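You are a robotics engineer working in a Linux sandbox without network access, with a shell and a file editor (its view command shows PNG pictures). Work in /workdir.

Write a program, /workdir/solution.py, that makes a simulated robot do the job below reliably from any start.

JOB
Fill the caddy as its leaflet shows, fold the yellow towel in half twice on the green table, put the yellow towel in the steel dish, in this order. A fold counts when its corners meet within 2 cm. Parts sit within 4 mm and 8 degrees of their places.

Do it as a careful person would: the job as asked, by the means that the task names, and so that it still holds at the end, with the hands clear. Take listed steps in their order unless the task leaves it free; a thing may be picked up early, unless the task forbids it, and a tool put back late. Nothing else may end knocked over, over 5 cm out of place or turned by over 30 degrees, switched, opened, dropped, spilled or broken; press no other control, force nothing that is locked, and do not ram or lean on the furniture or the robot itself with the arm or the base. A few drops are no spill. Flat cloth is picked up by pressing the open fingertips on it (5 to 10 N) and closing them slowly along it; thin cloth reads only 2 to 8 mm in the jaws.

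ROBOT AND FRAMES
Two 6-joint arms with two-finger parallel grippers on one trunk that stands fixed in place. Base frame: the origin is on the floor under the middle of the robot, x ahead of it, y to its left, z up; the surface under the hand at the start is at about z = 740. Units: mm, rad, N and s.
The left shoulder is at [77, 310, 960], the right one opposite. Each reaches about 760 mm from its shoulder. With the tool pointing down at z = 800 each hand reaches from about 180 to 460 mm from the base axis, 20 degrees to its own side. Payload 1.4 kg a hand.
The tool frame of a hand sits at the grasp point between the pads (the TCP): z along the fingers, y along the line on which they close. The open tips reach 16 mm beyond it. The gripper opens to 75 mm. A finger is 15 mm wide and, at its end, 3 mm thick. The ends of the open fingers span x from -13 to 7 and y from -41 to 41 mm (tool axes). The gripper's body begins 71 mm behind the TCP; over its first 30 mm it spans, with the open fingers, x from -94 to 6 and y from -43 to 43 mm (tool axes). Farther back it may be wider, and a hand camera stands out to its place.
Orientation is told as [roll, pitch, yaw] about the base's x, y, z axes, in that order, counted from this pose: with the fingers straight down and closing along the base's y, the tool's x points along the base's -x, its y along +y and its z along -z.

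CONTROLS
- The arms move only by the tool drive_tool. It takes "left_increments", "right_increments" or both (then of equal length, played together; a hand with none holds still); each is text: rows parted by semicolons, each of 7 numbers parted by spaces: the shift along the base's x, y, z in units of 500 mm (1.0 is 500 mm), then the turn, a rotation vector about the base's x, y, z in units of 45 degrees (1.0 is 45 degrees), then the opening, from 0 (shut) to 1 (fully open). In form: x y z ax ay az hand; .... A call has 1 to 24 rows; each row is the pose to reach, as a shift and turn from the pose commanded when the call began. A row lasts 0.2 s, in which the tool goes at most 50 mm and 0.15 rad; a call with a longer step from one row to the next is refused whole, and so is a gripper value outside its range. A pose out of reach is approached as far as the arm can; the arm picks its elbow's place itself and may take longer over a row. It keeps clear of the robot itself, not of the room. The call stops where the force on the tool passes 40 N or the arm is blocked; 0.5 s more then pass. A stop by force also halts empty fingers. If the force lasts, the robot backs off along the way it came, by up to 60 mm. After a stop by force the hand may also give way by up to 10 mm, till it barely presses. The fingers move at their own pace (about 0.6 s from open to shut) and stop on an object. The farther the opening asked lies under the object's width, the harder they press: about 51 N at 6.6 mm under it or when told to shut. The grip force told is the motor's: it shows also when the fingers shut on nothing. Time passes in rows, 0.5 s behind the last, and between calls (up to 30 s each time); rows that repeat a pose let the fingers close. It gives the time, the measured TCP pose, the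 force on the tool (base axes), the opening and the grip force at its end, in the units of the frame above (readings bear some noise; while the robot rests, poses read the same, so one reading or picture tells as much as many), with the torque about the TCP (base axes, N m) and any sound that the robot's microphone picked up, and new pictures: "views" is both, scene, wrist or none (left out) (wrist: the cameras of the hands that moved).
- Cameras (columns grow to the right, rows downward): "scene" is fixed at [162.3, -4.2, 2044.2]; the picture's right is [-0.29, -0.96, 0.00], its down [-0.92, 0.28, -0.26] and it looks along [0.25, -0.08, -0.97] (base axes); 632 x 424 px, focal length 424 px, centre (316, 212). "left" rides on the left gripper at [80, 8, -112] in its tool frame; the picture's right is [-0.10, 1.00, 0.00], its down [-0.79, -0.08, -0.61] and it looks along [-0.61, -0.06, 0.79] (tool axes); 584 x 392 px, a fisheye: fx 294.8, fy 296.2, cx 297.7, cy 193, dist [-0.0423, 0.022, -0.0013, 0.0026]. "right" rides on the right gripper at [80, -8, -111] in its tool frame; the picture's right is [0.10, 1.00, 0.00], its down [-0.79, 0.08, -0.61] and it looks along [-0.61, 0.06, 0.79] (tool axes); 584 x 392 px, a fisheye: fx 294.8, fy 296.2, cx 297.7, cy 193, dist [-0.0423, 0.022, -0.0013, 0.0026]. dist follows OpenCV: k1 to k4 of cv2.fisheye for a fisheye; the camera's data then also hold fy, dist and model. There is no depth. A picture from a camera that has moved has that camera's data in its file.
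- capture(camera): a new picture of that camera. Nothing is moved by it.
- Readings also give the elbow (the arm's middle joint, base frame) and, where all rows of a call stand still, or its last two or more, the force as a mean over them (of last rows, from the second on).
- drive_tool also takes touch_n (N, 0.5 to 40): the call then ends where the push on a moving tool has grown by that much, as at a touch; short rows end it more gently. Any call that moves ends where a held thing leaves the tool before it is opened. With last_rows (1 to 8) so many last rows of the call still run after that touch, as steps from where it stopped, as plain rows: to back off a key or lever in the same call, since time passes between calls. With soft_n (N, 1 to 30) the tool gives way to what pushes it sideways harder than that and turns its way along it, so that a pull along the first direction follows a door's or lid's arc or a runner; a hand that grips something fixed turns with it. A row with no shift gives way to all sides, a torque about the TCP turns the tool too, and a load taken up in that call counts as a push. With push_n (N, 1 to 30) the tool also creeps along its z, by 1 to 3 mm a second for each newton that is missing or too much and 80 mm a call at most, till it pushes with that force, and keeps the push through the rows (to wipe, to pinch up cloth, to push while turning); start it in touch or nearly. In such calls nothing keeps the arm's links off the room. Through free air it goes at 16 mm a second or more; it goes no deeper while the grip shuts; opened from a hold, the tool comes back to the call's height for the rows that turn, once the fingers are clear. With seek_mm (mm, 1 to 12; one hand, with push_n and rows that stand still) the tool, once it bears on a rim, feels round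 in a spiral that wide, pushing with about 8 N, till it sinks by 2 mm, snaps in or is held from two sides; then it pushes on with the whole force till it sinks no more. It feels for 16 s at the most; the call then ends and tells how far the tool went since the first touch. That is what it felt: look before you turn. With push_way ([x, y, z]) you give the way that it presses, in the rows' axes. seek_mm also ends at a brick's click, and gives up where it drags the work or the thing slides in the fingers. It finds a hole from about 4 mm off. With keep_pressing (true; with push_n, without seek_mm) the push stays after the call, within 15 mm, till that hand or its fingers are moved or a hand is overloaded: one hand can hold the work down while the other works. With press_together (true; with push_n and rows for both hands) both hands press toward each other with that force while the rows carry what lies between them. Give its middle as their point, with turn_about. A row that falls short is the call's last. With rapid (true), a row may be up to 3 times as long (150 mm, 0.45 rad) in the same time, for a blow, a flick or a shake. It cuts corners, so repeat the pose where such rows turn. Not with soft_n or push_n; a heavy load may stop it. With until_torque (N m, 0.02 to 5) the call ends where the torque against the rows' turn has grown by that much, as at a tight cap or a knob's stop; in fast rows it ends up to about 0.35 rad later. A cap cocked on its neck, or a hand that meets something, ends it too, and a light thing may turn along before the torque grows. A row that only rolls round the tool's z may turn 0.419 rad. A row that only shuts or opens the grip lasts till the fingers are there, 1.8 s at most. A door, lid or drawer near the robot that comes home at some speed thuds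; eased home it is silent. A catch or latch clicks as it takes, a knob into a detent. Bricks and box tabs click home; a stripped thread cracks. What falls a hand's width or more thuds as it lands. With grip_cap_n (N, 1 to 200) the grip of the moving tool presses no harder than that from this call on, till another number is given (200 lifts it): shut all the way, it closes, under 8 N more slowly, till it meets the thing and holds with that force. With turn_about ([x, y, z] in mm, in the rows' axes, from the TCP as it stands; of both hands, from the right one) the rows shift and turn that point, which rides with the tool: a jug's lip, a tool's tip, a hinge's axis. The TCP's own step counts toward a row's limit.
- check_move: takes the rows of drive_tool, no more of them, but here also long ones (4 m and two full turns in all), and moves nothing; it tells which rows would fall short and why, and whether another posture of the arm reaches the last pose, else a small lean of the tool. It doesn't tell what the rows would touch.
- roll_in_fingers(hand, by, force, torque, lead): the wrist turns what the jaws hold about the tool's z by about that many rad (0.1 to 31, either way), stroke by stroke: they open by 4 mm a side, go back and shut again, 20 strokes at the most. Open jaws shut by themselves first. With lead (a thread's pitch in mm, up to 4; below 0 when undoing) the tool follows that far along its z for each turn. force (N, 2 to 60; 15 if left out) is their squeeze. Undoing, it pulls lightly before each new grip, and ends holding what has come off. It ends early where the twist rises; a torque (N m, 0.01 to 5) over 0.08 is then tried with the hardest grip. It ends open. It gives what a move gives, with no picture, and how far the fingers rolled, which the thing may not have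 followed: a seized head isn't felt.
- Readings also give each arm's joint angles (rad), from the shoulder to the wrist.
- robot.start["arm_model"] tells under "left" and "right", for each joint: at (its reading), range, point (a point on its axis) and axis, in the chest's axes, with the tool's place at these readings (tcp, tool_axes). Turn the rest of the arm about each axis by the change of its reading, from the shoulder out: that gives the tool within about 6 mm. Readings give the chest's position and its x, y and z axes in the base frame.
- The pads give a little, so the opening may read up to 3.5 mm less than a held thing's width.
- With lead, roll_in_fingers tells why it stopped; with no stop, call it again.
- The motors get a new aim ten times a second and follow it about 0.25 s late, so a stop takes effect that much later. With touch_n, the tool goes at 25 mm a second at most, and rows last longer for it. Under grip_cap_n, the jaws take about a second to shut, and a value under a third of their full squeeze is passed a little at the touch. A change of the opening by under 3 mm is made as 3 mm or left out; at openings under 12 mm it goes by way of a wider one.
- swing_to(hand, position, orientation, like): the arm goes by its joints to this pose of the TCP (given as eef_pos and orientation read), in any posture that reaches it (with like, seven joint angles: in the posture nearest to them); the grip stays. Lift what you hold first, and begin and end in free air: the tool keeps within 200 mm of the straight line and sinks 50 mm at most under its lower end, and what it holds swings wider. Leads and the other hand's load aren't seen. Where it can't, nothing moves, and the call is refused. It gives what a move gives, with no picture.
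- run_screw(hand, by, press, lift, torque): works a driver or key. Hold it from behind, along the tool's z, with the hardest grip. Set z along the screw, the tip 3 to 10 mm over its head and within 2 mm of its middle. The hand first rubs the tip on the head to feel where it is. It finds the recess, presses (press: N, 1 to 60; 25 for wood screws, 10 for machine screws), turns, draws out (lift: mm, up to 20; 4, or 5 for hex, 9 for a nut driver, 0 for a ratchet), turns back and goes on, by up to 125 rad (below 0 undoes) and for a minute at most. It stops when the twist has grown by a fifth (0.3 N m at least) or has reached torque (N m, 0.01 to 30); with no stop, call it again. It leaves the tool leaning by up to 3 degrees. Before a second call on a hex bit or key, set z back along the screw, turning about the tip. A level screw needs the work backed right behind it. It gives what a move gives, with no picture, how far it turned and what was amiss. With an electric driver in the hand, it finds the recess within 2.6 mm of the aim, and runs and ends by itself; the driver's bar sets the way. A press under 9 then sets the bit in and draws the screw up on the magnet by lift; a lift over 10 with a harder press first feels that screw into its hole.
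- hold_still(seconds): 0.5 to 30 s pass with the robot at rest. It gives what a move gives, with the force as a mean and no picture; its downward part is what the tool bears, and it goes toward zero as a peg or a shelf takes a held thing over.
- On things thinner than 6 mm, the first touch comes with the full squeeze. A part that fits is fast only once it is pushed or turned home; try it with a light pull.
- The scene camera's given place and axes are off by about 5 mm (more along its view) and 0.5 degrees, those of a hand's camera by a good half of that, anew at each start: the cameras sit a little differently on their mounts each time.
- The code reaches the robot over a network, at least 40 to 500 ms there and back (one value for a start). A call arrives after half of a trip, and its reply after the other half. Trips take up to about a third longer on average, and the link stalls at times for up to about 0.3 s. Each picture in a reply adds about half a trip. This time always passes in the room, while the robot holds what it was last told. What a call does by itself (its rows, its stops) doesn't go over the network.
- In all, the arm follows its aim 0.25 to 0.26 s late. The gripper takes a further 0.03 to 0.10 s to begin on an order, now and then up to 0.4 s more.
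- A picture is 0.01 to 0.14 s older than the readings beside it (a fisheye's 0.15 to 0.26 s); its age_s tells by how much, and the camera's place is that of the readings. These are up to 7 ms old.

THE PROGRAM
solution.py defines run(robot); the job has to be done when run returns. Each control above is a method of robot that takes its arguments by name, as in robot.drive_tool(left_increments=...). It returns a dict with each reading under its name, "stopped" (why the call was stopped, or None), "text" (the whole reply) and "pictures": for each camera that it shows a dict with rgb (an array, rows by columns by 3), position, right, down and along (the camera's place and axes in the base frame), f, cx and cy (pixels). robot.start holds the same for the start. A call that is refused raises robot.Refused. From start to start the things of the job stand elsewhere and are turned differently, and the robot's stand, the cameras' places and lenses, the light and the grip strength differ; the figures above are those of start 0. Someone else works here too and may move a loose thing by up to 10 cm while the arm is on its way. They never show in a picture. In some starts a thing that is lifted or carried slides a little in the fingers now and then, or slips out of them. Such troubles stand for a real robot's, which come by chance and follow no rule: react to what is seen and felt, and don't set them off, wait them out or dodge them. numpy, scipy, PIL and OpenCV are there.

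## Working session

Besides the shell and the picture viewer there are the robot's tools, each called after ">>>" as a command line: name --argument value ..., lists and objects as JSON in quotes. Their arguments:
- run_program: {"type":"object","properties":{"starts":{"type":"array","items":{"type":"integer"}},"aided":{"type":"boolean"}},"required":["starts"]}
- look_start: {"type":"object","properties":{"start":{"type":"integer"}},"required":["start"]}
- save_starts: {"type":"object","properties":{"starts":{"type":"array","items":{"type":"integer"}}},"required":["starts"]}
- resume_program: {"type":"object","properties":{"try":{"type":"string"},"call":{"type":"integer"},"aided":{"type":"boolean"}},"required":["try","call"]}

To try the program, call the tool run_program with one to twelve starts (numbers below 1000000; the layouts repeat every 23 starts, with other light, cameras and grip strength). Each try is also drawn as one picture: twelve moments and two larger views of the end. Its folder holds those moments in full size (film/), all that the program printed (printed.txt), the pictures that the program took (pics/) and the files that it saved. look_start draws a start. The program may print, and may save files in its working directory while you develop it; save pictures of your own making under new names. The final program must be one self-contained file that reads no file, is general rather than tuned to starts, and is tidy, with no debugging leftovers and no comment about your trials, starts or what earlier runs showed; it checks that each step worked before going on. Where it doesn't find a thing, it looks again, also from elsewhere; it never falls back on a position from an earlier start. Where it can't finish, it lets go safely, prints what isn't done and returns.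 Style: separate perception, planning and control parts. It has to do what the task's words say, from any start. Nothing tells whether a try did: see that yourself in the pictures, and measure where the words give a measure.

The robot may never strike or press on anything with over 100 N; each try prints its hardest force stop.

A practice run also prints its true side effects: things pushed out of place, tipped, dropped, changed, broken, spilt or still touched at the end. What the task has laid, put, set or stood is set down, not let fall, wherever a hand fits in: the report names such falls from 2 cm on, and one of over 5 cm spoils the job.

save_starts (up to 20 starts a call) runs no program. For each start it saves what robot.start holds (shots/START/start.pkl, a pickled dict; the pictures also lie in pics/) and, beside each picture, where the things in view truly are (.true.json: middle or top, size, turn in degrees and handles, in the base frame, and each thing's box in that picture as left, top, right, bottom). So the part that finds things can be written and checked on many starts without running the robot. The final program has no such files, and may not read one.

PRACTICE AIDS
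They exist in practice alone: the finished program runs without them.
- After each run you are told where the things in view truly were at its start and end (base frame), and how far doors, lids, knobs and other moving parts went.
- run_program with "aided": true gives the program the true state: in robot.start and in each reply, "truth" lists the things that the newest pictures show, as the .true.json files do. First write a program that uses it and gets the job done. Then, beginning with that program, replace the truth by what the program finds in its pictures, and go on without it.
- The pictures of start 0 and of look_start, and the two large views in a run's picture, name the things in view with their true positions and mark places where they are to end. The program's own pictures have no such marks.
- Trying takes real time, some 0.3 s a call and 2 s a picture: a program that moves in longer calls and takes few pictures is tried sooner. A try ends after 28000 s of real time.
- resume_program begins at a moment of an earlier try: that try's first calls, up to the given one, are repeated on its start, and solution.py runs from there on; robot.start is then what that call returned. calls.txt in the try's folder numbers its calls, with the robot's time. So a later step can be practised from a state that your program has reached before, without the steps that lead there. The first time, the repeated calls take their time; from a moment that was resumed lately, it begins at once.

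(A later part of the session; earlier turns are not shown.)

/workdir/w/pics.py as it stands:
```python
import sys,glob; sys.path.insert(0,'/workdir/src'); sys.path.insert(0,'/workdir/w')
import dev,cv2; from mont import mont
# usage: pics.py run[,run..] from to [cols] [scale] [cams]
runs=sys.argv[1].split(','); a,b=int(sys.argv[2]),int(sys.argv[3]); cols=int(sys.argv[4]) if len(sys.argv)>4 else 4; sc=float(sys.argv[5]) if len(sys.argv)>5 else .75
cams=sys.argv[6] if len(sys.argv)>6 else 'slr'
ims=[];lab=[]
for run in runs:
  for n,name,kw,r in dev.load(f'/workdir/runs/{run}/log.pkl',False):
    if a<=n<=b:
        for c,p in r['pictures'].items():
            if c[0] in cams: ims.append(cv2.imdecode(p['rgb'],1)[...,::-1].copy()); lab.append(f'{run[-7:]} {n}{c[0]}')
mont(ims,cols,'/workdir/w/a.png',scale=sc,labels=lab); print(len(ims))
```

```bash
cd /tmp/rp; sed -n '3,$p' /workdir/runs/043_start54/dbg.txt | cut -c1-200; cd /workdir;  python w/pics.py 043_start54 386 463 5 0.6 lr
```

```text
343 sight left (array([  4.7, -12.8,  -0.2]), 0.0)
349 pinch left 36.0 3.0 tilt 10.01 width 2.2
349 site [ 420. -150.  743.] 0.7
352 widths [2.2, 2.2]
356 hang pairs [302,-40,764][-1,-24,382] [475,-252,749][-9,-24,390]  tips [ 467. -257. 1136.] [ 321.  -78. 1144.]
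361 lower left (array([306.6, -39.4, 742.7]), 0.4, array([ 6.6, -7.5, -0. ]))
362 lower right (array([ 468.9, -258.7,  743.4]), 0.5, array([7.6, 6.5, 0. ]))
362 near pairs [314,-35,743][96,-22,71] [479,-253,743][108,-23,59]  tips [ 560. -183.  803.] [404.  -6. 801.]
365 lower left (array([306.4, -39. , 743.1]), 0.4, array([ 7. , -7.1,  0. ]))
366 lower right (array([ 469.1, -258.4,  743. ]), 0.5, array([ 7.2,  6.9, -0. ]))
366 before pairs [314,-35,743][50,-6,48] [479,-253,743][41,-1,35]  tips [ 496. -208.  779.] [357. -25. 777.]
370 pressed pairs [314,-35,743][23,-4,22] [479,-254,743][14,-1,11]  tips
371 opened pairs [313,-31,743][9,-3,13] [479,-253,743][6,5,4]  tips
375 left pairs [314,-32,743][7,-2,14] [479,-253,743][6,5,9]  tips
385 rect pairs [314,-32,743][7,-2,14] [479,-253,743][6,5,9] [468.7 -87.5 743. ] 0.64 [200.8 283.3] 3
385 saved f1r
385 side tug left [10.7 14.1 19.7]
389 sight left (array([-0.8, -2. ,  6. ]), 1.0)
395 pinch left 48.0 11.0 tilt 26.75 width 3.8
401 pressed pairs [327,-15,743][1,6,12] [482,-247,743][-5,5,9]  tips
405 opened pairs [324,-19,743][1,6,13] [482,-247,743][-4,6,9]  tips
409 sight left (array([10.8,  2.3, -0. ]), 0.6)
415 pinch left 52.0 12.0 tilt 26.59 width 7.2
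419 sight right (array([27.5, 33.9,  0.3]), 1.1)
424 pinch right 48.0 11.0 tilt 46.12 width 7.0
427 both pairs [338,-7,760][8,-1,8] [477,-228,743][-3,6,9]  tips [454.  60. 756.] [373.  -4. 761.]
427 swing [408.4  29.  743. ] [288.4 -51.  743. ] -0.39
431 swung pairs [500,-219,743][-6,4,9] [249,-138,770][7,1,15]  tips [311.   1. 768.] [ 270. -112.  776.]
435 lower left (array([550.2, -28.2, 748.6]), 1.9, array([-6.1, -7.9, -0. ]))
436 lower right (array([ 490.8, -226.6,  743. ]), 4.7, array([-9. ,  4.4, -0. ]))
439 lower left None
440 lower right (array([ 494.3, -227.4,  743. ]), 2.6, array([-7.9,  6.1, -0. ]))
440 near four 3201[500,-219,743] [-6,4,9] [-55,-19,67] [-42,-21,73] max 58  tips [508. -85. 801.] [ 467. -197.  807.]
443 lower left (array([550.6, -26.4, 748.3]), 2.1, array([-6.9, -7.3, -0. ]))
444 lower right (array([ 494.1, -227.8,  743. ]), 2.7, array([-7.3,  6.9, -0. ]))
444 before four 3201[500,-219,743] [-6,5,9] [-57,-13,52] [-45,-13,62] max 59  tips [492. -69. 796.] [ 464. -186.  797.]
451 pressed four 3210[501,-219,743] [-6,5,4] [-24,-8,38] [-32,-4,41] max 32  tips
455 opened four 3201[496,-218,742] [-5,4,4] [-21,-22,15] [23,-8,49] max 46  tips
459 left four 1320[540,-249,743] [-50,14,0] [-56,18,5] [-43,-11,14] max 59  tips
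463 rect four 1320[540,-249,743] [-50,14,0] [-56,18,5] [-43,-11,14] max 59 [ 489.  -127.2  743. ] -0.39 [175.9 203.9] 12
463 saved f2
470 dish [ 340.2 -491.5  755. ] [ 337.9 -487.8  755. ]
478 pinch right 70.0 14.0 tilt 10.83 width 11.2
481 pinched four 1320[509,-235,749] [-24,35,4] [-26,41,30] [-9,35,34] max 49  tips [ 468. -178.  761.]
485 lifted four 1320[475,-205,966] [-24,37,3] [-25,43,28] [-8,37,33] max 49  tips [ 434. -145.  978.]
489 over four 1320[413,-523,963] [29,22,8] [35,27,32] [37,10,40] max 45  tips [ 451. -490.  976.]
493 laid four 1320[254,-525,777] [23,26,6] [35,31,28] [37,12,36] max 46  tips [ 289. -486.  787.]
500 pressed four 1320[237,-528,751] [18,30,7] [31,34,29] [33,16,37] max 47  tips
504 opened four 1302[227,-563,747] [-3,55,0] [-23,40,4] [0,61,5] max 61  tips
511 rect four 1302[227,-563,747] [-52,17,0] [-47,-7,3] [-56,22,5] max 60 [ 322.1 -487.7  750. ] -1.72 [173.8 201. ] 9
24
```

View /workdir/w/a.png

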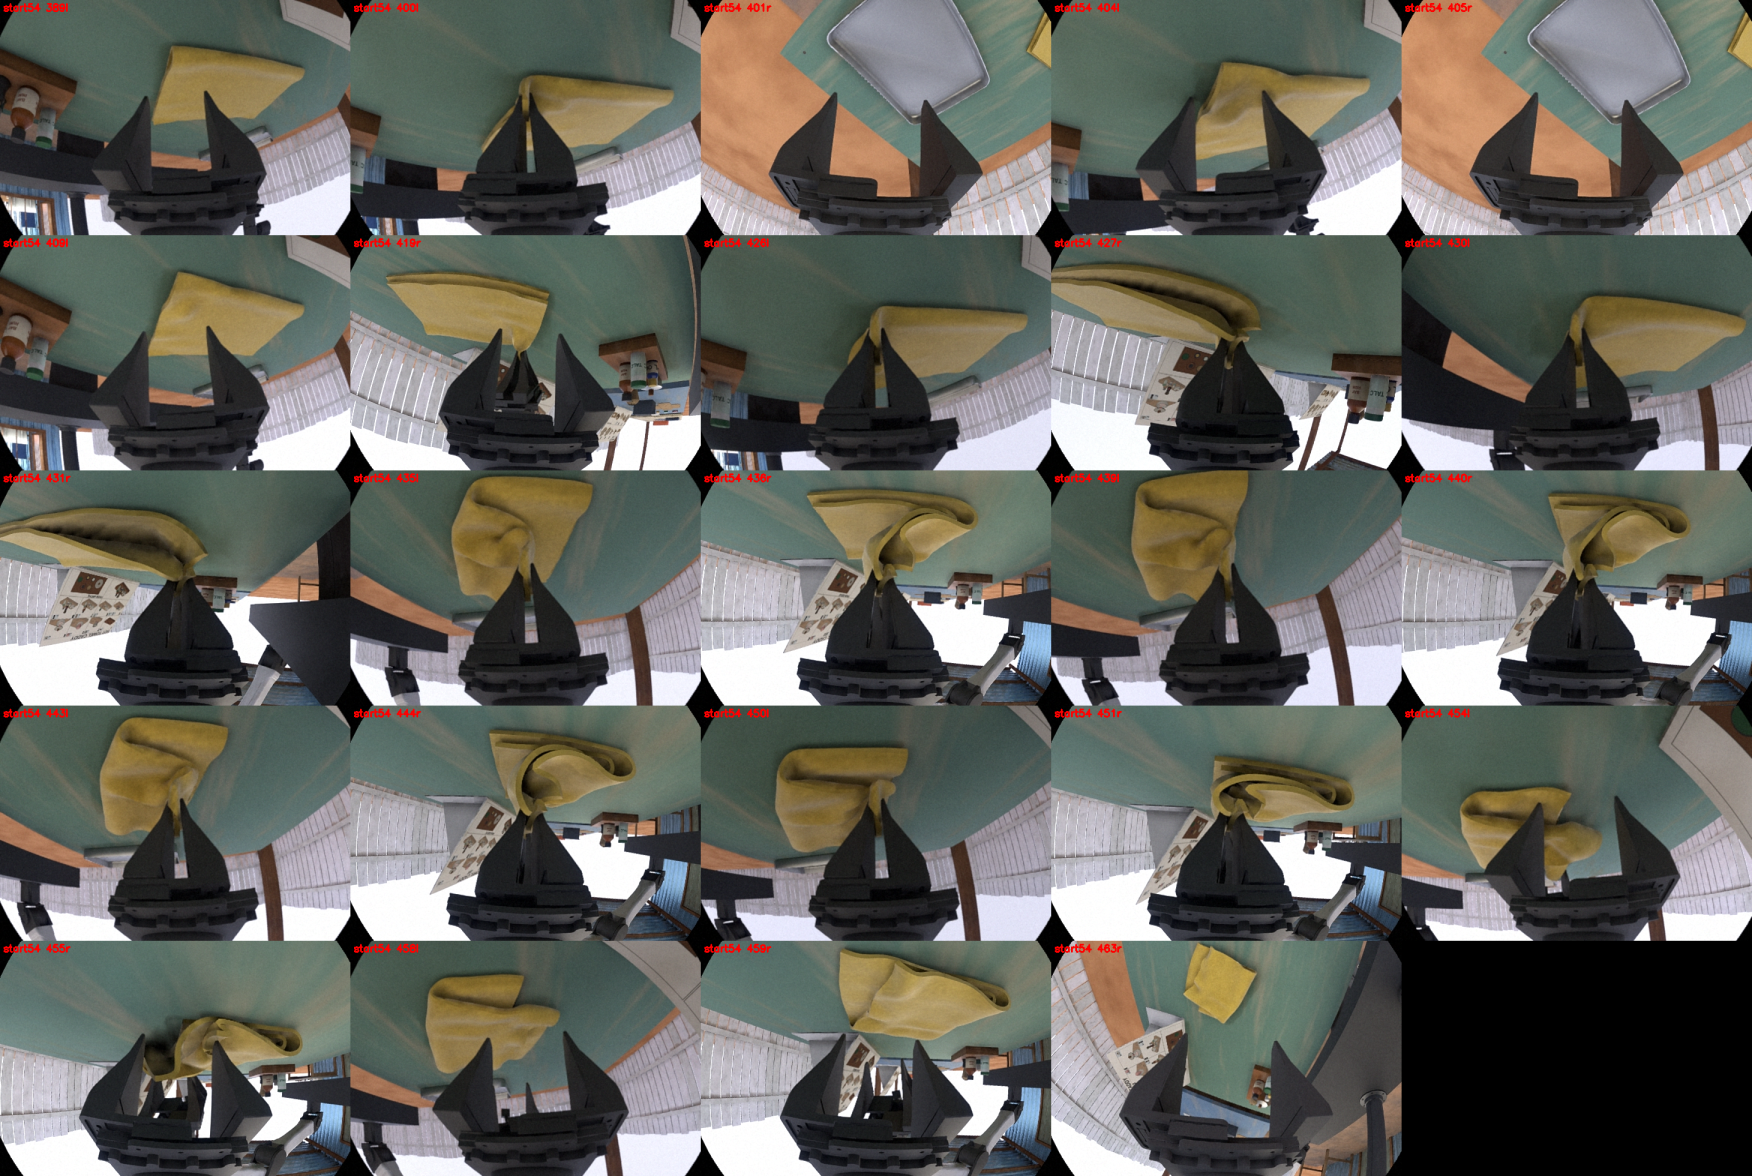

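```bash
cd /workdir; grep -h "four" runs/019_*/printed.txt runs/022_*/printed.txt runs/02[0-7]_start54/printed.txt | cut -c1-160 | head -30; for r in runs/019_*; do echo $r $(head -c 300 $r/dbg.txt | grep -o "V .*" | head -1) $(grep -h "f2\|f1" $r/printed.txt | tr '\n' ' ' | cut -c1-220); done; python w/pics.py 043_start54 455 463 2 1.0 r
```

```text
f2 four [304,-174,743] [14,-4,5] [16,-20,8] [-3,59,24] max 81
f2b four [304,-174,743] [14,-4,5] [16,-20,8] [-3,59,24] max 81
dish four [313,-467,747] [-3,20,0] [42,71,0] [-17,16,12] max 82
f2 four [320,-229,747] [12,-10,1] [4,-18,2] [16,-3,20] max 19
f2b four [320,-229,747] [12,-10,1] [4,-18,2] [16,-3,20] max 19
TROUBLE the fold has not come out square 502 four [287,-652,746] [-11,-25,0] [-81,-85,11] [-90,-58,25] max 117
f2 four [303,-187,744] [18,-15,1] [0,-9,4] [5,-3,24] max 23
f2b four [302,-188,744] [19,-15,2] [0,-8,4] [3,-4,23] max 24
dish four [353,-603,746] [16,-4,1] [-10,21,1] [-36,-28,38] max 57
f2 four [329,-202,743] [-19,31,0] [-4,26,5] [-12,80,21] max 81
f2b four [329,-202,743] [-19,31,0] [-4,26,5] [-12,80,21] max 81
dish four [306,-477,747] [-35,-38,0] [-17,-42,1] [-71,-63,12] max 95
f2 four [321,-174,743] [9,-12,4] [14,-4,13] [23,58,35] max 71
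f2b four [321,-174,743] [9,-12,4] [14,-4,13] [23,58,35] max 71
TROUBLE the fold has not come out square 427 four [253,-529,747] [-13,-33,0] [-36,-114,29] [-26,-100,39] max 120
f2 four [329,-202,743] [-19,31,0] [-4,26,5] [-12,80,21] max 81
f2b four [329,-202,743] [-19,31,0] [-4,26,5] [-12,80,21] max 81
dish four [306,-477,747] [-35,-38,0] [-17,-42,1] [-71,-63,12] max 95
runs/019_start34 V 3 22
runs/019_start35 V 1 22 f1 207 293 -3 e10 [ 7. -15. 7.] e23 [22. -7. 4.] max 282.0 call 302 f2 206 149 -3 e10 [ 12. -15. -9.] e23 [21. -7. 4.] max 22.0 call 328
runs/019_start36 V 1 15 f1 202 292 3 e10 [-51. -17. -5.] e23 [-12. 8. -5.] max 274.0 call 324 f2 218 143 0 e10 [-52. -17. -6.] e23 [-10. 12. 0.] max 55.0 call 350
runs/019_start37 V 1 28
runs/019_start38 V 4 28
runs/019_start39 V 3 22
runs/019_start40 V 4 15 f1 211 291 -5 e10 [ 9. -12. 10.] e23 [21. 1. 6.] max 279.0 call 244 f2 189 278 -7 e10 [ 6. -119. 7.] e23 [ 40. 110. 5.] max 275.0 call 267
runs/019_start41 V 1 22
runs/019_start42 V 4 22
runs/019_start43 V 3 28
runs/019_start44 V 3 15 f1 203 292 0 e10 [24. 0. 11.] e23 [ 9. -1. 10.] max 272.0 call 217 f2 242 172 -4 e10 [10. -8. 0.] e23 [ 52. -24. 19.] max 65.0 call 247
runs/019_start45 V 4 22 f1 203 295 -1 e10 [ 6. -10. 9.] e23 [16. -5. 6.] max 278.0 call 374 f2 200 157 1 e10 [24. -6. 10.] e23 [ 26. -32. 4.] max 96.0 call 397
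3
```

View /workdir/w/a.png

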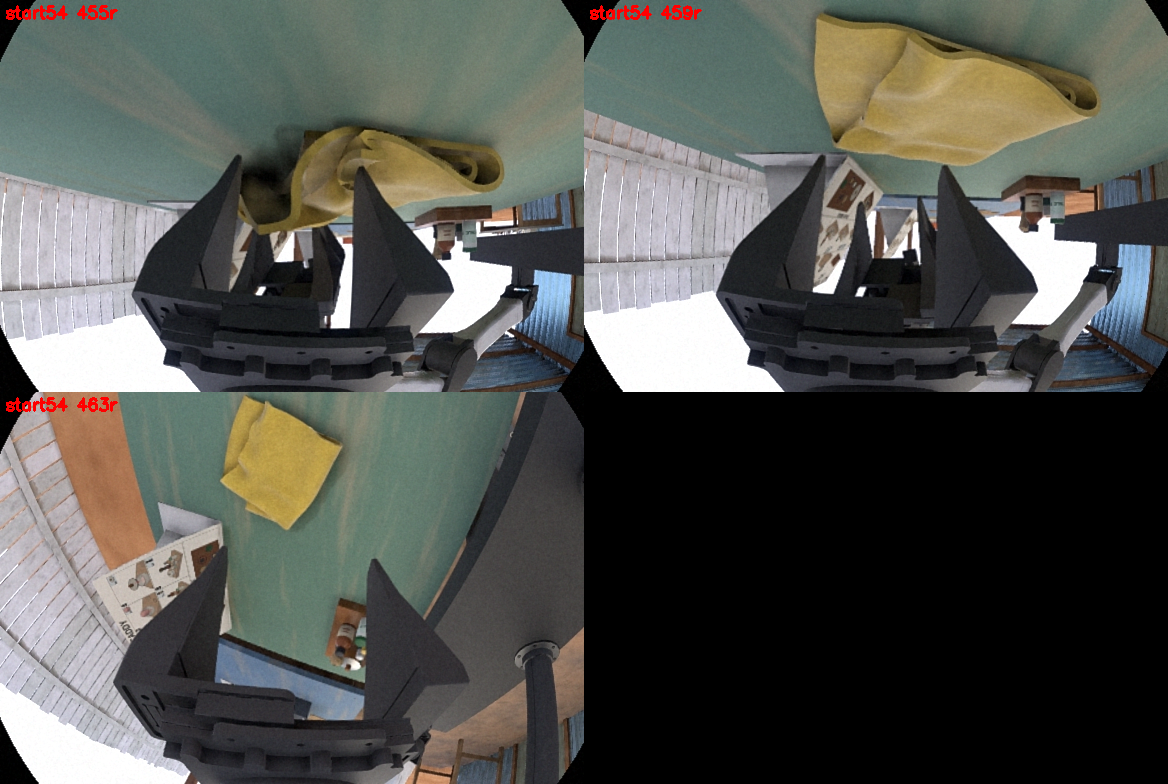

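```bash
cd /workdir; ls; wc -l src/*.py
```

```text
pics
runs
shots
solution.py
src
src_019
src_022
src_031
src_040
start0
w
   218 src/a_geom.py
   502 src/b_calib.py
   359 src/c_things.py
   143 src/d_scene.py
   259 src/d_towel.py
    36 src/dev.py
   433 src/e_cloth.py
   172 src/e_space.py
   179 src/e_transfer.py
   154 src/f_rig.py
   112 src/g_moves.py
   341 src/h_caddy.py
   397 src/i_towel.py
    46 src/m0.py
   101 src/x0.py
    51 src/x1.py
    63 src/x2.py
     7 src/x3.py
  3573 total
```

```bash
cd /workdir; cat src/i_towel.py
```

```text
from h_caddy import *  # build: drop

# ======================================================================================
# Control: taking and leaving cloth
# ======================================================================================


class Hold:
    """Cloth in a hand: the opening that gathered it, and toward which finger (1 or -1 along y) its edge lies."""

    def __init__(self, opening, edge, pinch=None):
        self.opening, self.edge, self.pinch = opening, edge, pinch


class ClothHands:
    """The ways in which the hands take cloth and leave it."""

    def __init__(self, operator):
        self.operator, self.rig, self.scene, self.space = operator, operator.rig, operator.scene, operator.space
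        self.planner = ClothPlanner(self.space)
        self.holds = {}

    def map_towel(self, middle, size=150.0, cell=2.0, z=CLOTH_Z):
        """Look at the towel from above till all of its outline is well seen."""
        self.operator.park("left")
        towel = TowelMap(middle, 225.0 * cell, cell, z)
        points = Grid(np.subtract(middle[:2], size), np.add(middle[:2], size), size).points(z).reshape(-1, 3)
        for _ in range(4):
            view = self.operator.view("right", points, (300.0, 360.0, 420.0), towel.eyes)
            towel.add(view, self.scene.hidden("towel", "dish"))
            if not towel.area:
                self.scene.lost.add("towel")
                raise Trouble("the towel is not where it was")
            points = towel.doubtful(0.12)[::3]
            if len(points) < 2:
                break
            points = points + 25.0 * line_of_sight(towel.middle, points)[0]
        self.scene.things["towel"] = Heap(towel)
        return towel

    def sight(self, side, point, reach, under=0, z=CLOTH_Z):
        """The corner near the point as the hand's own camera shows it now, in the arm's terms; or None."""
        view = self.operator.look(side)
        patch = TowelMap(point, 130.0, 1.0, z)
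        patch.add(view, self.scene.hidden("towel"))
        seen = patch.corner_near(point, reach)
        return seen and (seen.uppermost(view, under) if under else seen).placed(view.slack)

    def hover(self, side, pose, opening):
        """Bring the hand to where its camera shows the cloth that it is to touch at this pose."""
        self.operator.note_arms()
        above = self.planner.sighting(side, pose, opening)
        if above is None:
            raise Trouble(f"the {side} hand cannot get at the towel")
        self.operator.go(side, above, opening, ignore=("towel",))

    def press(self, poses, force):
        """Bring the fingertips down to these poses from just above, and press them on the cloth."""
        rig = self.rig
        above = {side: pose.shifted(8.0 * UP) for side, pose in poses.items()}
        if not rig.follow({side: [pose] for side, pose in above.items()}, step=25.0):
            note('cut', rig.reply['text'][:260])
        rig.settle(above, 1.0, 2)
        rig.nudge({side: rig.arms[side].give(pose, -force * UP, pose.to_world(FINGER_TIP * UP)) - 8.0 * np.eye(6)[2]
                   for side, pose in poses.items()}, step=10.0, rest=2)

    def wipe(self, openings, still):
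        """Bring the fingers to these openings slowly; one (1 or -1 along y; 0 for neither) stays where it is."""
        arms = self.rig.arms
        changes = {side: opening - arms[side].width for side, opening in openings.items()}
        shares = np.linspace(0.0, 1.0, 2 + round(max(map(abs, changes.values())) / 7.0))[1:]
        shifts = {side: -still[side] * changes[side] / 2 * unit(at_height(self.rig.hand(side).R[:, 1], 0.0))
                  for side in openings}
        done = self.rig.drive({side: [arms[side].aim.shifted(share * shifts[side]) for share in shares] for side in openings},
                              {side: list(arms[side].width + shares * changes[side]) for side in openings})
        if not done:
            self.rig.grip(openings, 2)
        return shifts

    def gather(self, side, pose, hold, force, least, most=FULL_OPENING):
        """Shut the open fingertips on the cloth, toward the inner one, and lift it a little; tells whether they hold enough."""
        self.press({side: pose}, force)
        shift = self.wipe({side: 0.0}, {side: -0.9 * hold.edge})[side]
        self.rig.move(side, pose.shifted(0.6 * shift + 18.0 * UP), step=12.0)
        self.holds[side] = hold
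        note('pinch', side, hold.opening, force, 'tilt', tilt_of(pose) * 57, 'width', self.rig.arms[side].width)
        if not least <= self.rig.arms[side].width <= most:
            self.leave({side: pose.shifted(0.6 * shift)})
        return side in self.holds

    def take_corner(self, pinch, reach=35.0):
        """Pinch the corner, by one grasp after the other until the fingers hold all of its layers."""
        side, grasps = pinch.side, pinch.grasps
        for k, grasp in enumerate(grasps):
            self.operator.note_arms()
            pose = self.planner.beside(pinch.anew(pinch.corner, grasps[k:]))[1]
            if pose is not None:
                self.hover(side, pose, grasp.opening)
                seen = self.sight(side, pinch.corner.point, reach, pinch.corner.under, pinch.rim)
                note('sight', side, seen and (seen.point - pinch.corner.point, round(seen.flaw, 1)))
                if seen is None or seen.inward @ pinch.corner.inward < 0.8:
                    raise Trouble("the towel's corner is not where it was")
                pinch, pose = self.planner.beside(pinch.anew(seen, grasps[k:]))
            if pose is None:
                raise Trouble(f"the {side} hand cannot reach the towel's corner")
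            hold = Hold(grasp.opening, -np.sign(pose.R[:, 1] @ pinch.across), pinch)
            if self.gather(side, pose, hold, grasp.force, grasp.least, grasp.most if pinch.corner.under else FULL_OPENING):
                return
        raise Trouble(f"the {side} hand does not get hold of the towel")

    def check_holds(self):
        if any(self.rig.arms[side].width < 1.0 for side in self.holds):
            raise Trouble("the towel has slipped out of the fingers")

    def lift_off(self, poses):
        self.rig.follow({side: [self.space.lifted(side, pose, pose.p[2] + rise) or pose for rise in (10.0, 45.0)]
                         for side, pose in poses.items()}, step=15.0)

    def leave(self, poses, force=3.0):
        """Set the held cloth down, and wipe what the fingers have gathered flat again toward its edge."""
        self.press(poses, force)
        holds = {side: self.holds.pop(side) for side in poses}
        self.log('pressed', self.film)
        shifts = self.wipe({side: min(hold.opening + 12.0, FULL_OPENING) for side, hold in holds.items()},
                           {side: -hold.edge for side, hold in holds.items()})
        self.log('opened', self.film)
        self.lift_off({side: pose.shifted(shifts[side]) for side, pose in poses.items()})

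    def let_go(self):
        """Lower whatever cloth the hands still hold onto the table, open them and go up."""
        downs = {}
        for side in self.holds:
            hand = self.rig.hand(side)
            poses = (self.planner.hand_at(side, at_height(hand.p + shift, CLOTH_Z + 15.0), bearing(-hand.R[:, 0]), lean=True)
                     for shift in (0.3 * (hand.p[2] - CLOTH_Z - 40.0) * heading(0.0), np.zeros(3)))
            downs[side] = next((pose for pose in poses if self.planner.free(side, pose, 50.0)), hand)
        self.holds = {}
        if downs:
            self.rig.follow({side: [pose] for side, pose in downs.items()}, step=25.0)
            self.rig.grip({side: 50.0 for side in downs}, 3)
        for side in SIDES:
            if self.rig.hand(side).p[2] < TABLE_Z + 110.0:
                self.operator.rise(side, 60.0)

    def drag(self, drag):
        """Take a corner and draw it along; it is left at the end, unless the other hand is to take its partner."""
        side = drag.pinch.side
        self.operator.park(other(side))
        self.take_corner(drag.pinch)
        self.rig.move(side, *drag.way[:-1], drag.way[-1].shifted(12.0 * UP), step=28.0)
        self.check_holds()
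        if drag.partner is None:
            self.leave({side: drag.way[-1]})

    def haul(self, haul):
        """Take the heap by its middle and slide it along the table."""
        side = haul.side
        self.operator.park(other(side))
        self.hover(side, haul.first, 60.0)
        if not self.gather(side, haul.first, Hold(60.0, 0.0), 8.0, 1.0):
            raise Trouble(f"the {side} hand does not get hold of the towel")
        self.rig.move(side, haul.last.shifted(15.0 * UP), haul.last.shifted(6.0 * UP), step=22.0)
        self.holds.pop(side)
        self.rig.grip({side: 55.0}, 3)
        self.operator.rise(side, 70.0)


# ======================================================================================
# Control: spreading, folding and stowing the towel
# ======================================================================================


def line_between(corners, span):
    """The frame on the line from the "right" to the "left" corner, with y that way, and that line's length up to `span`."""
    across = at_height(corners["left"] - corners["right"], 0.0)
    span = min(np.linalg.norm(across), span + 3.0)
    height = (corners["left"][2] + corners["right"][2]) / 2
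    return Pose(at_height(corners["right"] + span / 2 * unit(across), height), rot_z(bearing(across) - math.pi / 2)), span


class TowelWork(ClothHands):
    """Spreads the towel, folds it twice and lays it in the dish."""

    def __init__(self, operator):
        super().__init__(operator)
        self.tried, self.left_at = [], None

    def spread(self, towel):
        """Make one move toward holding a short hem in both hands; tells whether they now do."""
        for move in filter(None, self.planner.spreading_moves(towel, self.left_at)):
            kind = (type(move), getattr(move, "partner", None) is None)
            if not any(kind == before and np.linalg.norm(move.point - point) < 15.0 for before, point in self.tried):
                break
        else:
            self.tried = []
            raise Trouble("no corner of the towel can be taken")
        self.tried = self.tried[-3:] + [(kind, move.point)]
        if isinstance(move, Haul):
            note('haul', move.side, move.first.p, move.last.p)
            self.haul(move)
            return False
        note('drag', move.pinch.side, move.pinch.hem, move.pinch.sense, move.pinch.corner.point, move.pinch.corner.flaw, move.way[-1].p, move.cost, move.partner)
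        self.drag(move)
        self.left_at = at_height(move.way[-1].to_world(TIP_REACH * UP), CLOTH_Z)
        if move.partner is not None:
            self.take_partner(other(move.pinch.side), move.partner)
        return move.partner is not None

    def take_partner(self, side, expected):
        """Find the other end of the hem that one hand holds, and take it with this one."""
        held, patch = self.rig.hand(other(side)).p, TowelMap(expected, 260.0, 2.0)
        points = Grid(expected[:2] - 70.0, expected[:2] + 70.0, 70.0).points(CLOTH_Z).reshape(-1, 3)
        for _ in range(2):
            patch.add(self.operator.view(side, points, (260.0, 320.0, 380.0), patch.eyes), self.scene.hidden("towel", "dish"))
            partner = patch.hem_end(held, INWARD_HEM[side])
            self.log_map(patch, 'partner', expected, partner and (partner.point, round(partner.flaw, 1)))
            if partner is not None:
                return self.take_corner(FIRST_FOLD.pinch(side, partner))
        raise Trouble("the hem's other corner does not lie free")

    def pinches(self):
        return {side: self.holds[side].pinch for side in SIDES}

    def hem_hands(self, line, span, *stop):
        return self.planner.hem_hands(self.pinches(), line, span, *stop)

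    def carry_hem(self, line, span, way, step=25.0, rest=1):
        """Carry the held side through these places (ahead, height), counted from a line on the table."""
        self.carry([self.hem_hands(line, span, *stop) for stop in way], step, rest)

    def carry(self, stops, step, rest=1):
        if None in stops:
            raise Trouble("the hands cannot carry the towel there")
        if not self.rig.follow({side: [stop[side] for stop in stops] for side in SIDES}, step=step, rest=rest):
            note(self.rig.reply['text'][:300])
            raise Trouble("the hands were stopped with the towel")
        self.check_holds()

    def held_line(self, fold):
        return line_between({side: at_height(self.rig.hand(side).p, CLOTH_Z) for side in SIDES}, fold.span)[0]

    def lift(self, site):
        """Lift the held hem off the table where it lies, and bring it over the site."""
        line = self.held_line(FIRST_FOLD)
        for share in (0.3, 0.6, 1.0):
            stop = (0.0, 0.6 * share * TOWEL_LENGTH)
            if share == 1.0 or self.hem_hands(line.toward(site, share), TOWEL_WIDTH, *stop):
                self.carry_hem(line.toward(site, share), TOWEL_WIDTH, [stop], 30.0, 0)

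    def hang(self, site, shake):
        self.carry_hem(site, TOWEL_WIDTH, [HANG], 35.0, 6)
        if shake:
            beats = [site.R @ beat for beat in [(30.0, 0.0, 0.0), (-20.0, 0.0, -55.0)] * 4 + [(0.0, 0.0, 0.0)] * 6]
            self.rig.drive({side: [self.rig.arms[side].aim.shifted(beat) for beat in beats] for side in SIDES}, rapid=True)
        self.log('hang')

    def lay_out(self):
        """Lay the hanging towel out away from the robot, which leaves its other hem free."""
        site = self.planner.flat_site(self.pinches())
        if site is None:
            raise Trouble("there is no room to lay the towel out")
        self.hang(site, True)
        self.carry_hem(site, TOWEL_WIDTH, LAYING)
        self.holds = {}
        self.rig.grip({side: 50.0 for side in SIDES}, 4)
        self.lift_off({side: self.rig.hand(side) for side in SIDES})
        self.scene.things["towel"].middle = site.to_world((TOWEL_LENGTH / 2, 0.0, 0.0))

    def lower_corners(self, fold, line, reach):
        """The square corners near this line's ends, each as its own hand sees it."""
        found = {}
        for side in SIDES:
            seen = self.sight(side, line.to_world((0.0, OUTWARD[side] * fold.span / 2, 0.0)), reach, 0, fold.rims[side])
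            note('lower', side, seen and (seen.point, round(seen.flaw, 1), line.R.T @ seen.inward * 10))
            if seen is not None and seen.flaw < 3.0 and seen.inward @ line.R @ unit((fold.sense, -OUTWARD[side], 0.0)) > 0.85:
                found[side] = seen.point
        return found

    def bring_over(self, fold, line):
        """Bring the held side over the half that lies on the table; gives the lower corners near this line, or None."""
        self.carry_hem(line, fold.span, fold.over, 22.0, 0)
        corners = {}
        for shift in (0.0, -40.0):
            self.carry_hem(line, fold.span, [(fold.sense * (80.0 + shift), 55.0)], 22.0)
            corners.update(self.lower_corners(fold, line.shifted(fold.sense * (shift + 10.0) * line.R[:, 0]), 65.0))
            if len(corners) == 2:
                break
        self.log('near', False)
        if len(corners) == 2 and abs(np.linalg.norm(corners["left"] - corners["right"]) - fold.span) < 12.0 * fold.layers:
            return corners
        return None

    def lay_over(self, fold, corners):
        """Set the held side down on the lower corners; gives the line between those."""
        self.carry_hem(*line_between(corners, fold.span), [(fold.sense * (fold.stub + 25.0), 30.0 + LAYER * fold.layers)], 15.0)
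        corners.update(self.lower_corners(fold, line_between(corners, fold.span)[0], 15.0))
        line, span = line_between(corners, fold.span)
        hands = self.hem_hands(line, span, fold.sense * fold.stub, 2 * LAYER * fold.layers - 4.0, fold.layers > 1)
        if hands is None:
            raise Trouble("the hands cannot set the towel down")
        self.log('before', False)
        for hold in self.holds.values():
            hold.edge *= fold.sense
        self.leave(hands, 1.0 + fold.layers)
        self.log('left')
        return line

    def fold_once(self):
        """Hang the towel by the hem that the hands hold, lay its lower half on the table and bring that hem back over it.

        Gives the line on which the corners meet; or None, if the towel could only be laid out flatter.
        """
        site = self.planner.fold_site(self.pinches())
        if site is None:
            raise Trouble("there is no room to fold the towel")
        note('site', site.p, bearing(site.R[:, 0]))
        self.lift(site)
        sound = all(hold.pinch.corner.flaw < 1.8 and self.rig.arms[side].width < 6.5 for side, hold in self.holds.items())
        note('widths', [self.rig.arms[side].width for side in SIDES])
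        for attempt in range(2 * sound):
            self.hang(site, attempt > 0)
            self.carry_hem(site, TOWEL_WIDTH, DRAPE)
            corners = self.bring_over(FIRST_FOLD, site)
            if corners is not None:
                return self.lay_over(FIRST_FOLD, corners)
        return self.lay_out()

    def fold_again(self):
        """Turn the held side of the once folded towel over onto its other side; gives the line on which the corners meet."""
        lines = self.planner.swing(self.pinches(), self.held_line(SECOND_FOLD))
        if lines is None:
            raise Trouble("there is no room to fold the towel again")
        note('swing', self.held_line(SECOND_FOLD).p, lines[-1].p, bearing(lines[-1].R[:, 0]))
        self.carry([self.hem_hands(line, SECOND_FOLD.span, 0.0, 22.0) for line in lines], 12.0)
        self.yaw = bearing(lines[-1].R[:, 0]); self.log('swung')
        corners = self.bring_over(SECOND_FOLD, lines[-1].shifted((TOWEL_WIDTH - SECOND_FOLD.stub) * lines[-1].R[:, 0]))
        if corners is None:
            raise Trouble("the towel's lower half does not lie straight")
        return self.lay_over(SECOND_FOLD, corners)

    def measure(self, middle, yaw, z=CLOTH_Z):
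        """The folded towel as a rectangle."""
        towel = self.map_towel(middle, 100.0, 1.5, z)
        folded = towel.rectangle(yaw)
        self.log_map(towel, 'rect', folded.frame.p, bearing(folded.frame.R[:, 0]), folded.size, round(folded.stray))
        return folded

    def take_top(self, folded):
        """Take the upper layer of the once folded towel by its hem."""
        self.operator.park("left")
        for side in SIDES[::-1]:
            corner = folded.corner(-1, OUTWARD[side], 1)
            self.take_corner(FIRST_FOLD.pinch(side, corner).anew(corner, UPPER_EDGE), 50.0)

    def take_side(self, folded):
        """Take both layers of the once folded towel at the ends of its left side."""
        tug = self.planner.side_tug(folded)
        if tug is None:
            raise Trouble("the hands cannot take the folded towel's side")
        note('side tug', tug.pinch.side, tug.way[0].p - tug.point)
        self.drag(tug)
        self.take_corner(tug.partner, 65.0)

    def find_dish(self):
        dish = self.scene.things["dish"].pose
        points = dish.to_world([(x, y, 15.0) for x in (-160.0, 0.0, 160.0) for y in (-130.0, 0.0, 130.0)])
        views = []
        for _ in range(2):
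            views.append(self.operator.view("right", points, (330.0, 380.0, 430.0), [view.camera.pose.p for view in views]))
        found = search_dish(views, self.scene.calibration)
        note('dish', dish.p, found and found.pose.p)
        if found is None:
            raise Trouble("the dish is not where it was")
        self.scene.things["dish"] = found

    def stow(self, folded):
        """Take all layers of the twice folded towel by the side that has the hems, carry it to the dish and lay it in."""
        self.find_dish()
        pinch, way = self.planner.hem_side_pinch(folded), self.planner.into_dish(folded.size[1], 33.0)
        if pinch is None or way is None:
            raise Trouble("the right hand cannot bring the towel to the dish")
        pose = self.planner.pinch_hand(pinch)
        self.hover("right", pose, pinch.opening)
        pose = self.operator.look("right").slack @ pose
        if not self.gather("right", pose, Hold(pinch.opening, -1.0), pinch.grasp.force, pinch.grasp.least):
            raise Trouble("the right hand does not get hold of all the layers")
        self.log('pinched')
        hand = self.rig.hand("right")
        high = self.space.lifted("right", hand.shifted(60.0 * folded.frame.R[:, 1]), way[0].p[2])
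        self.rig.move("right", hand.toward(high, 0.5).shifted(20.0 * UP), high, step=20.0)
        self.log('lifted')
        self.rig.move("right", *self.space.sweep("right", high, way[0]), step=25.0, rest=3)
        self.check_holds()
        self.log('over')
        self.rig.move("right", *way[1:-1], step=14.0)
        self.log('laid')
        self.leave({"right": way[-1]}, 4.0)
```

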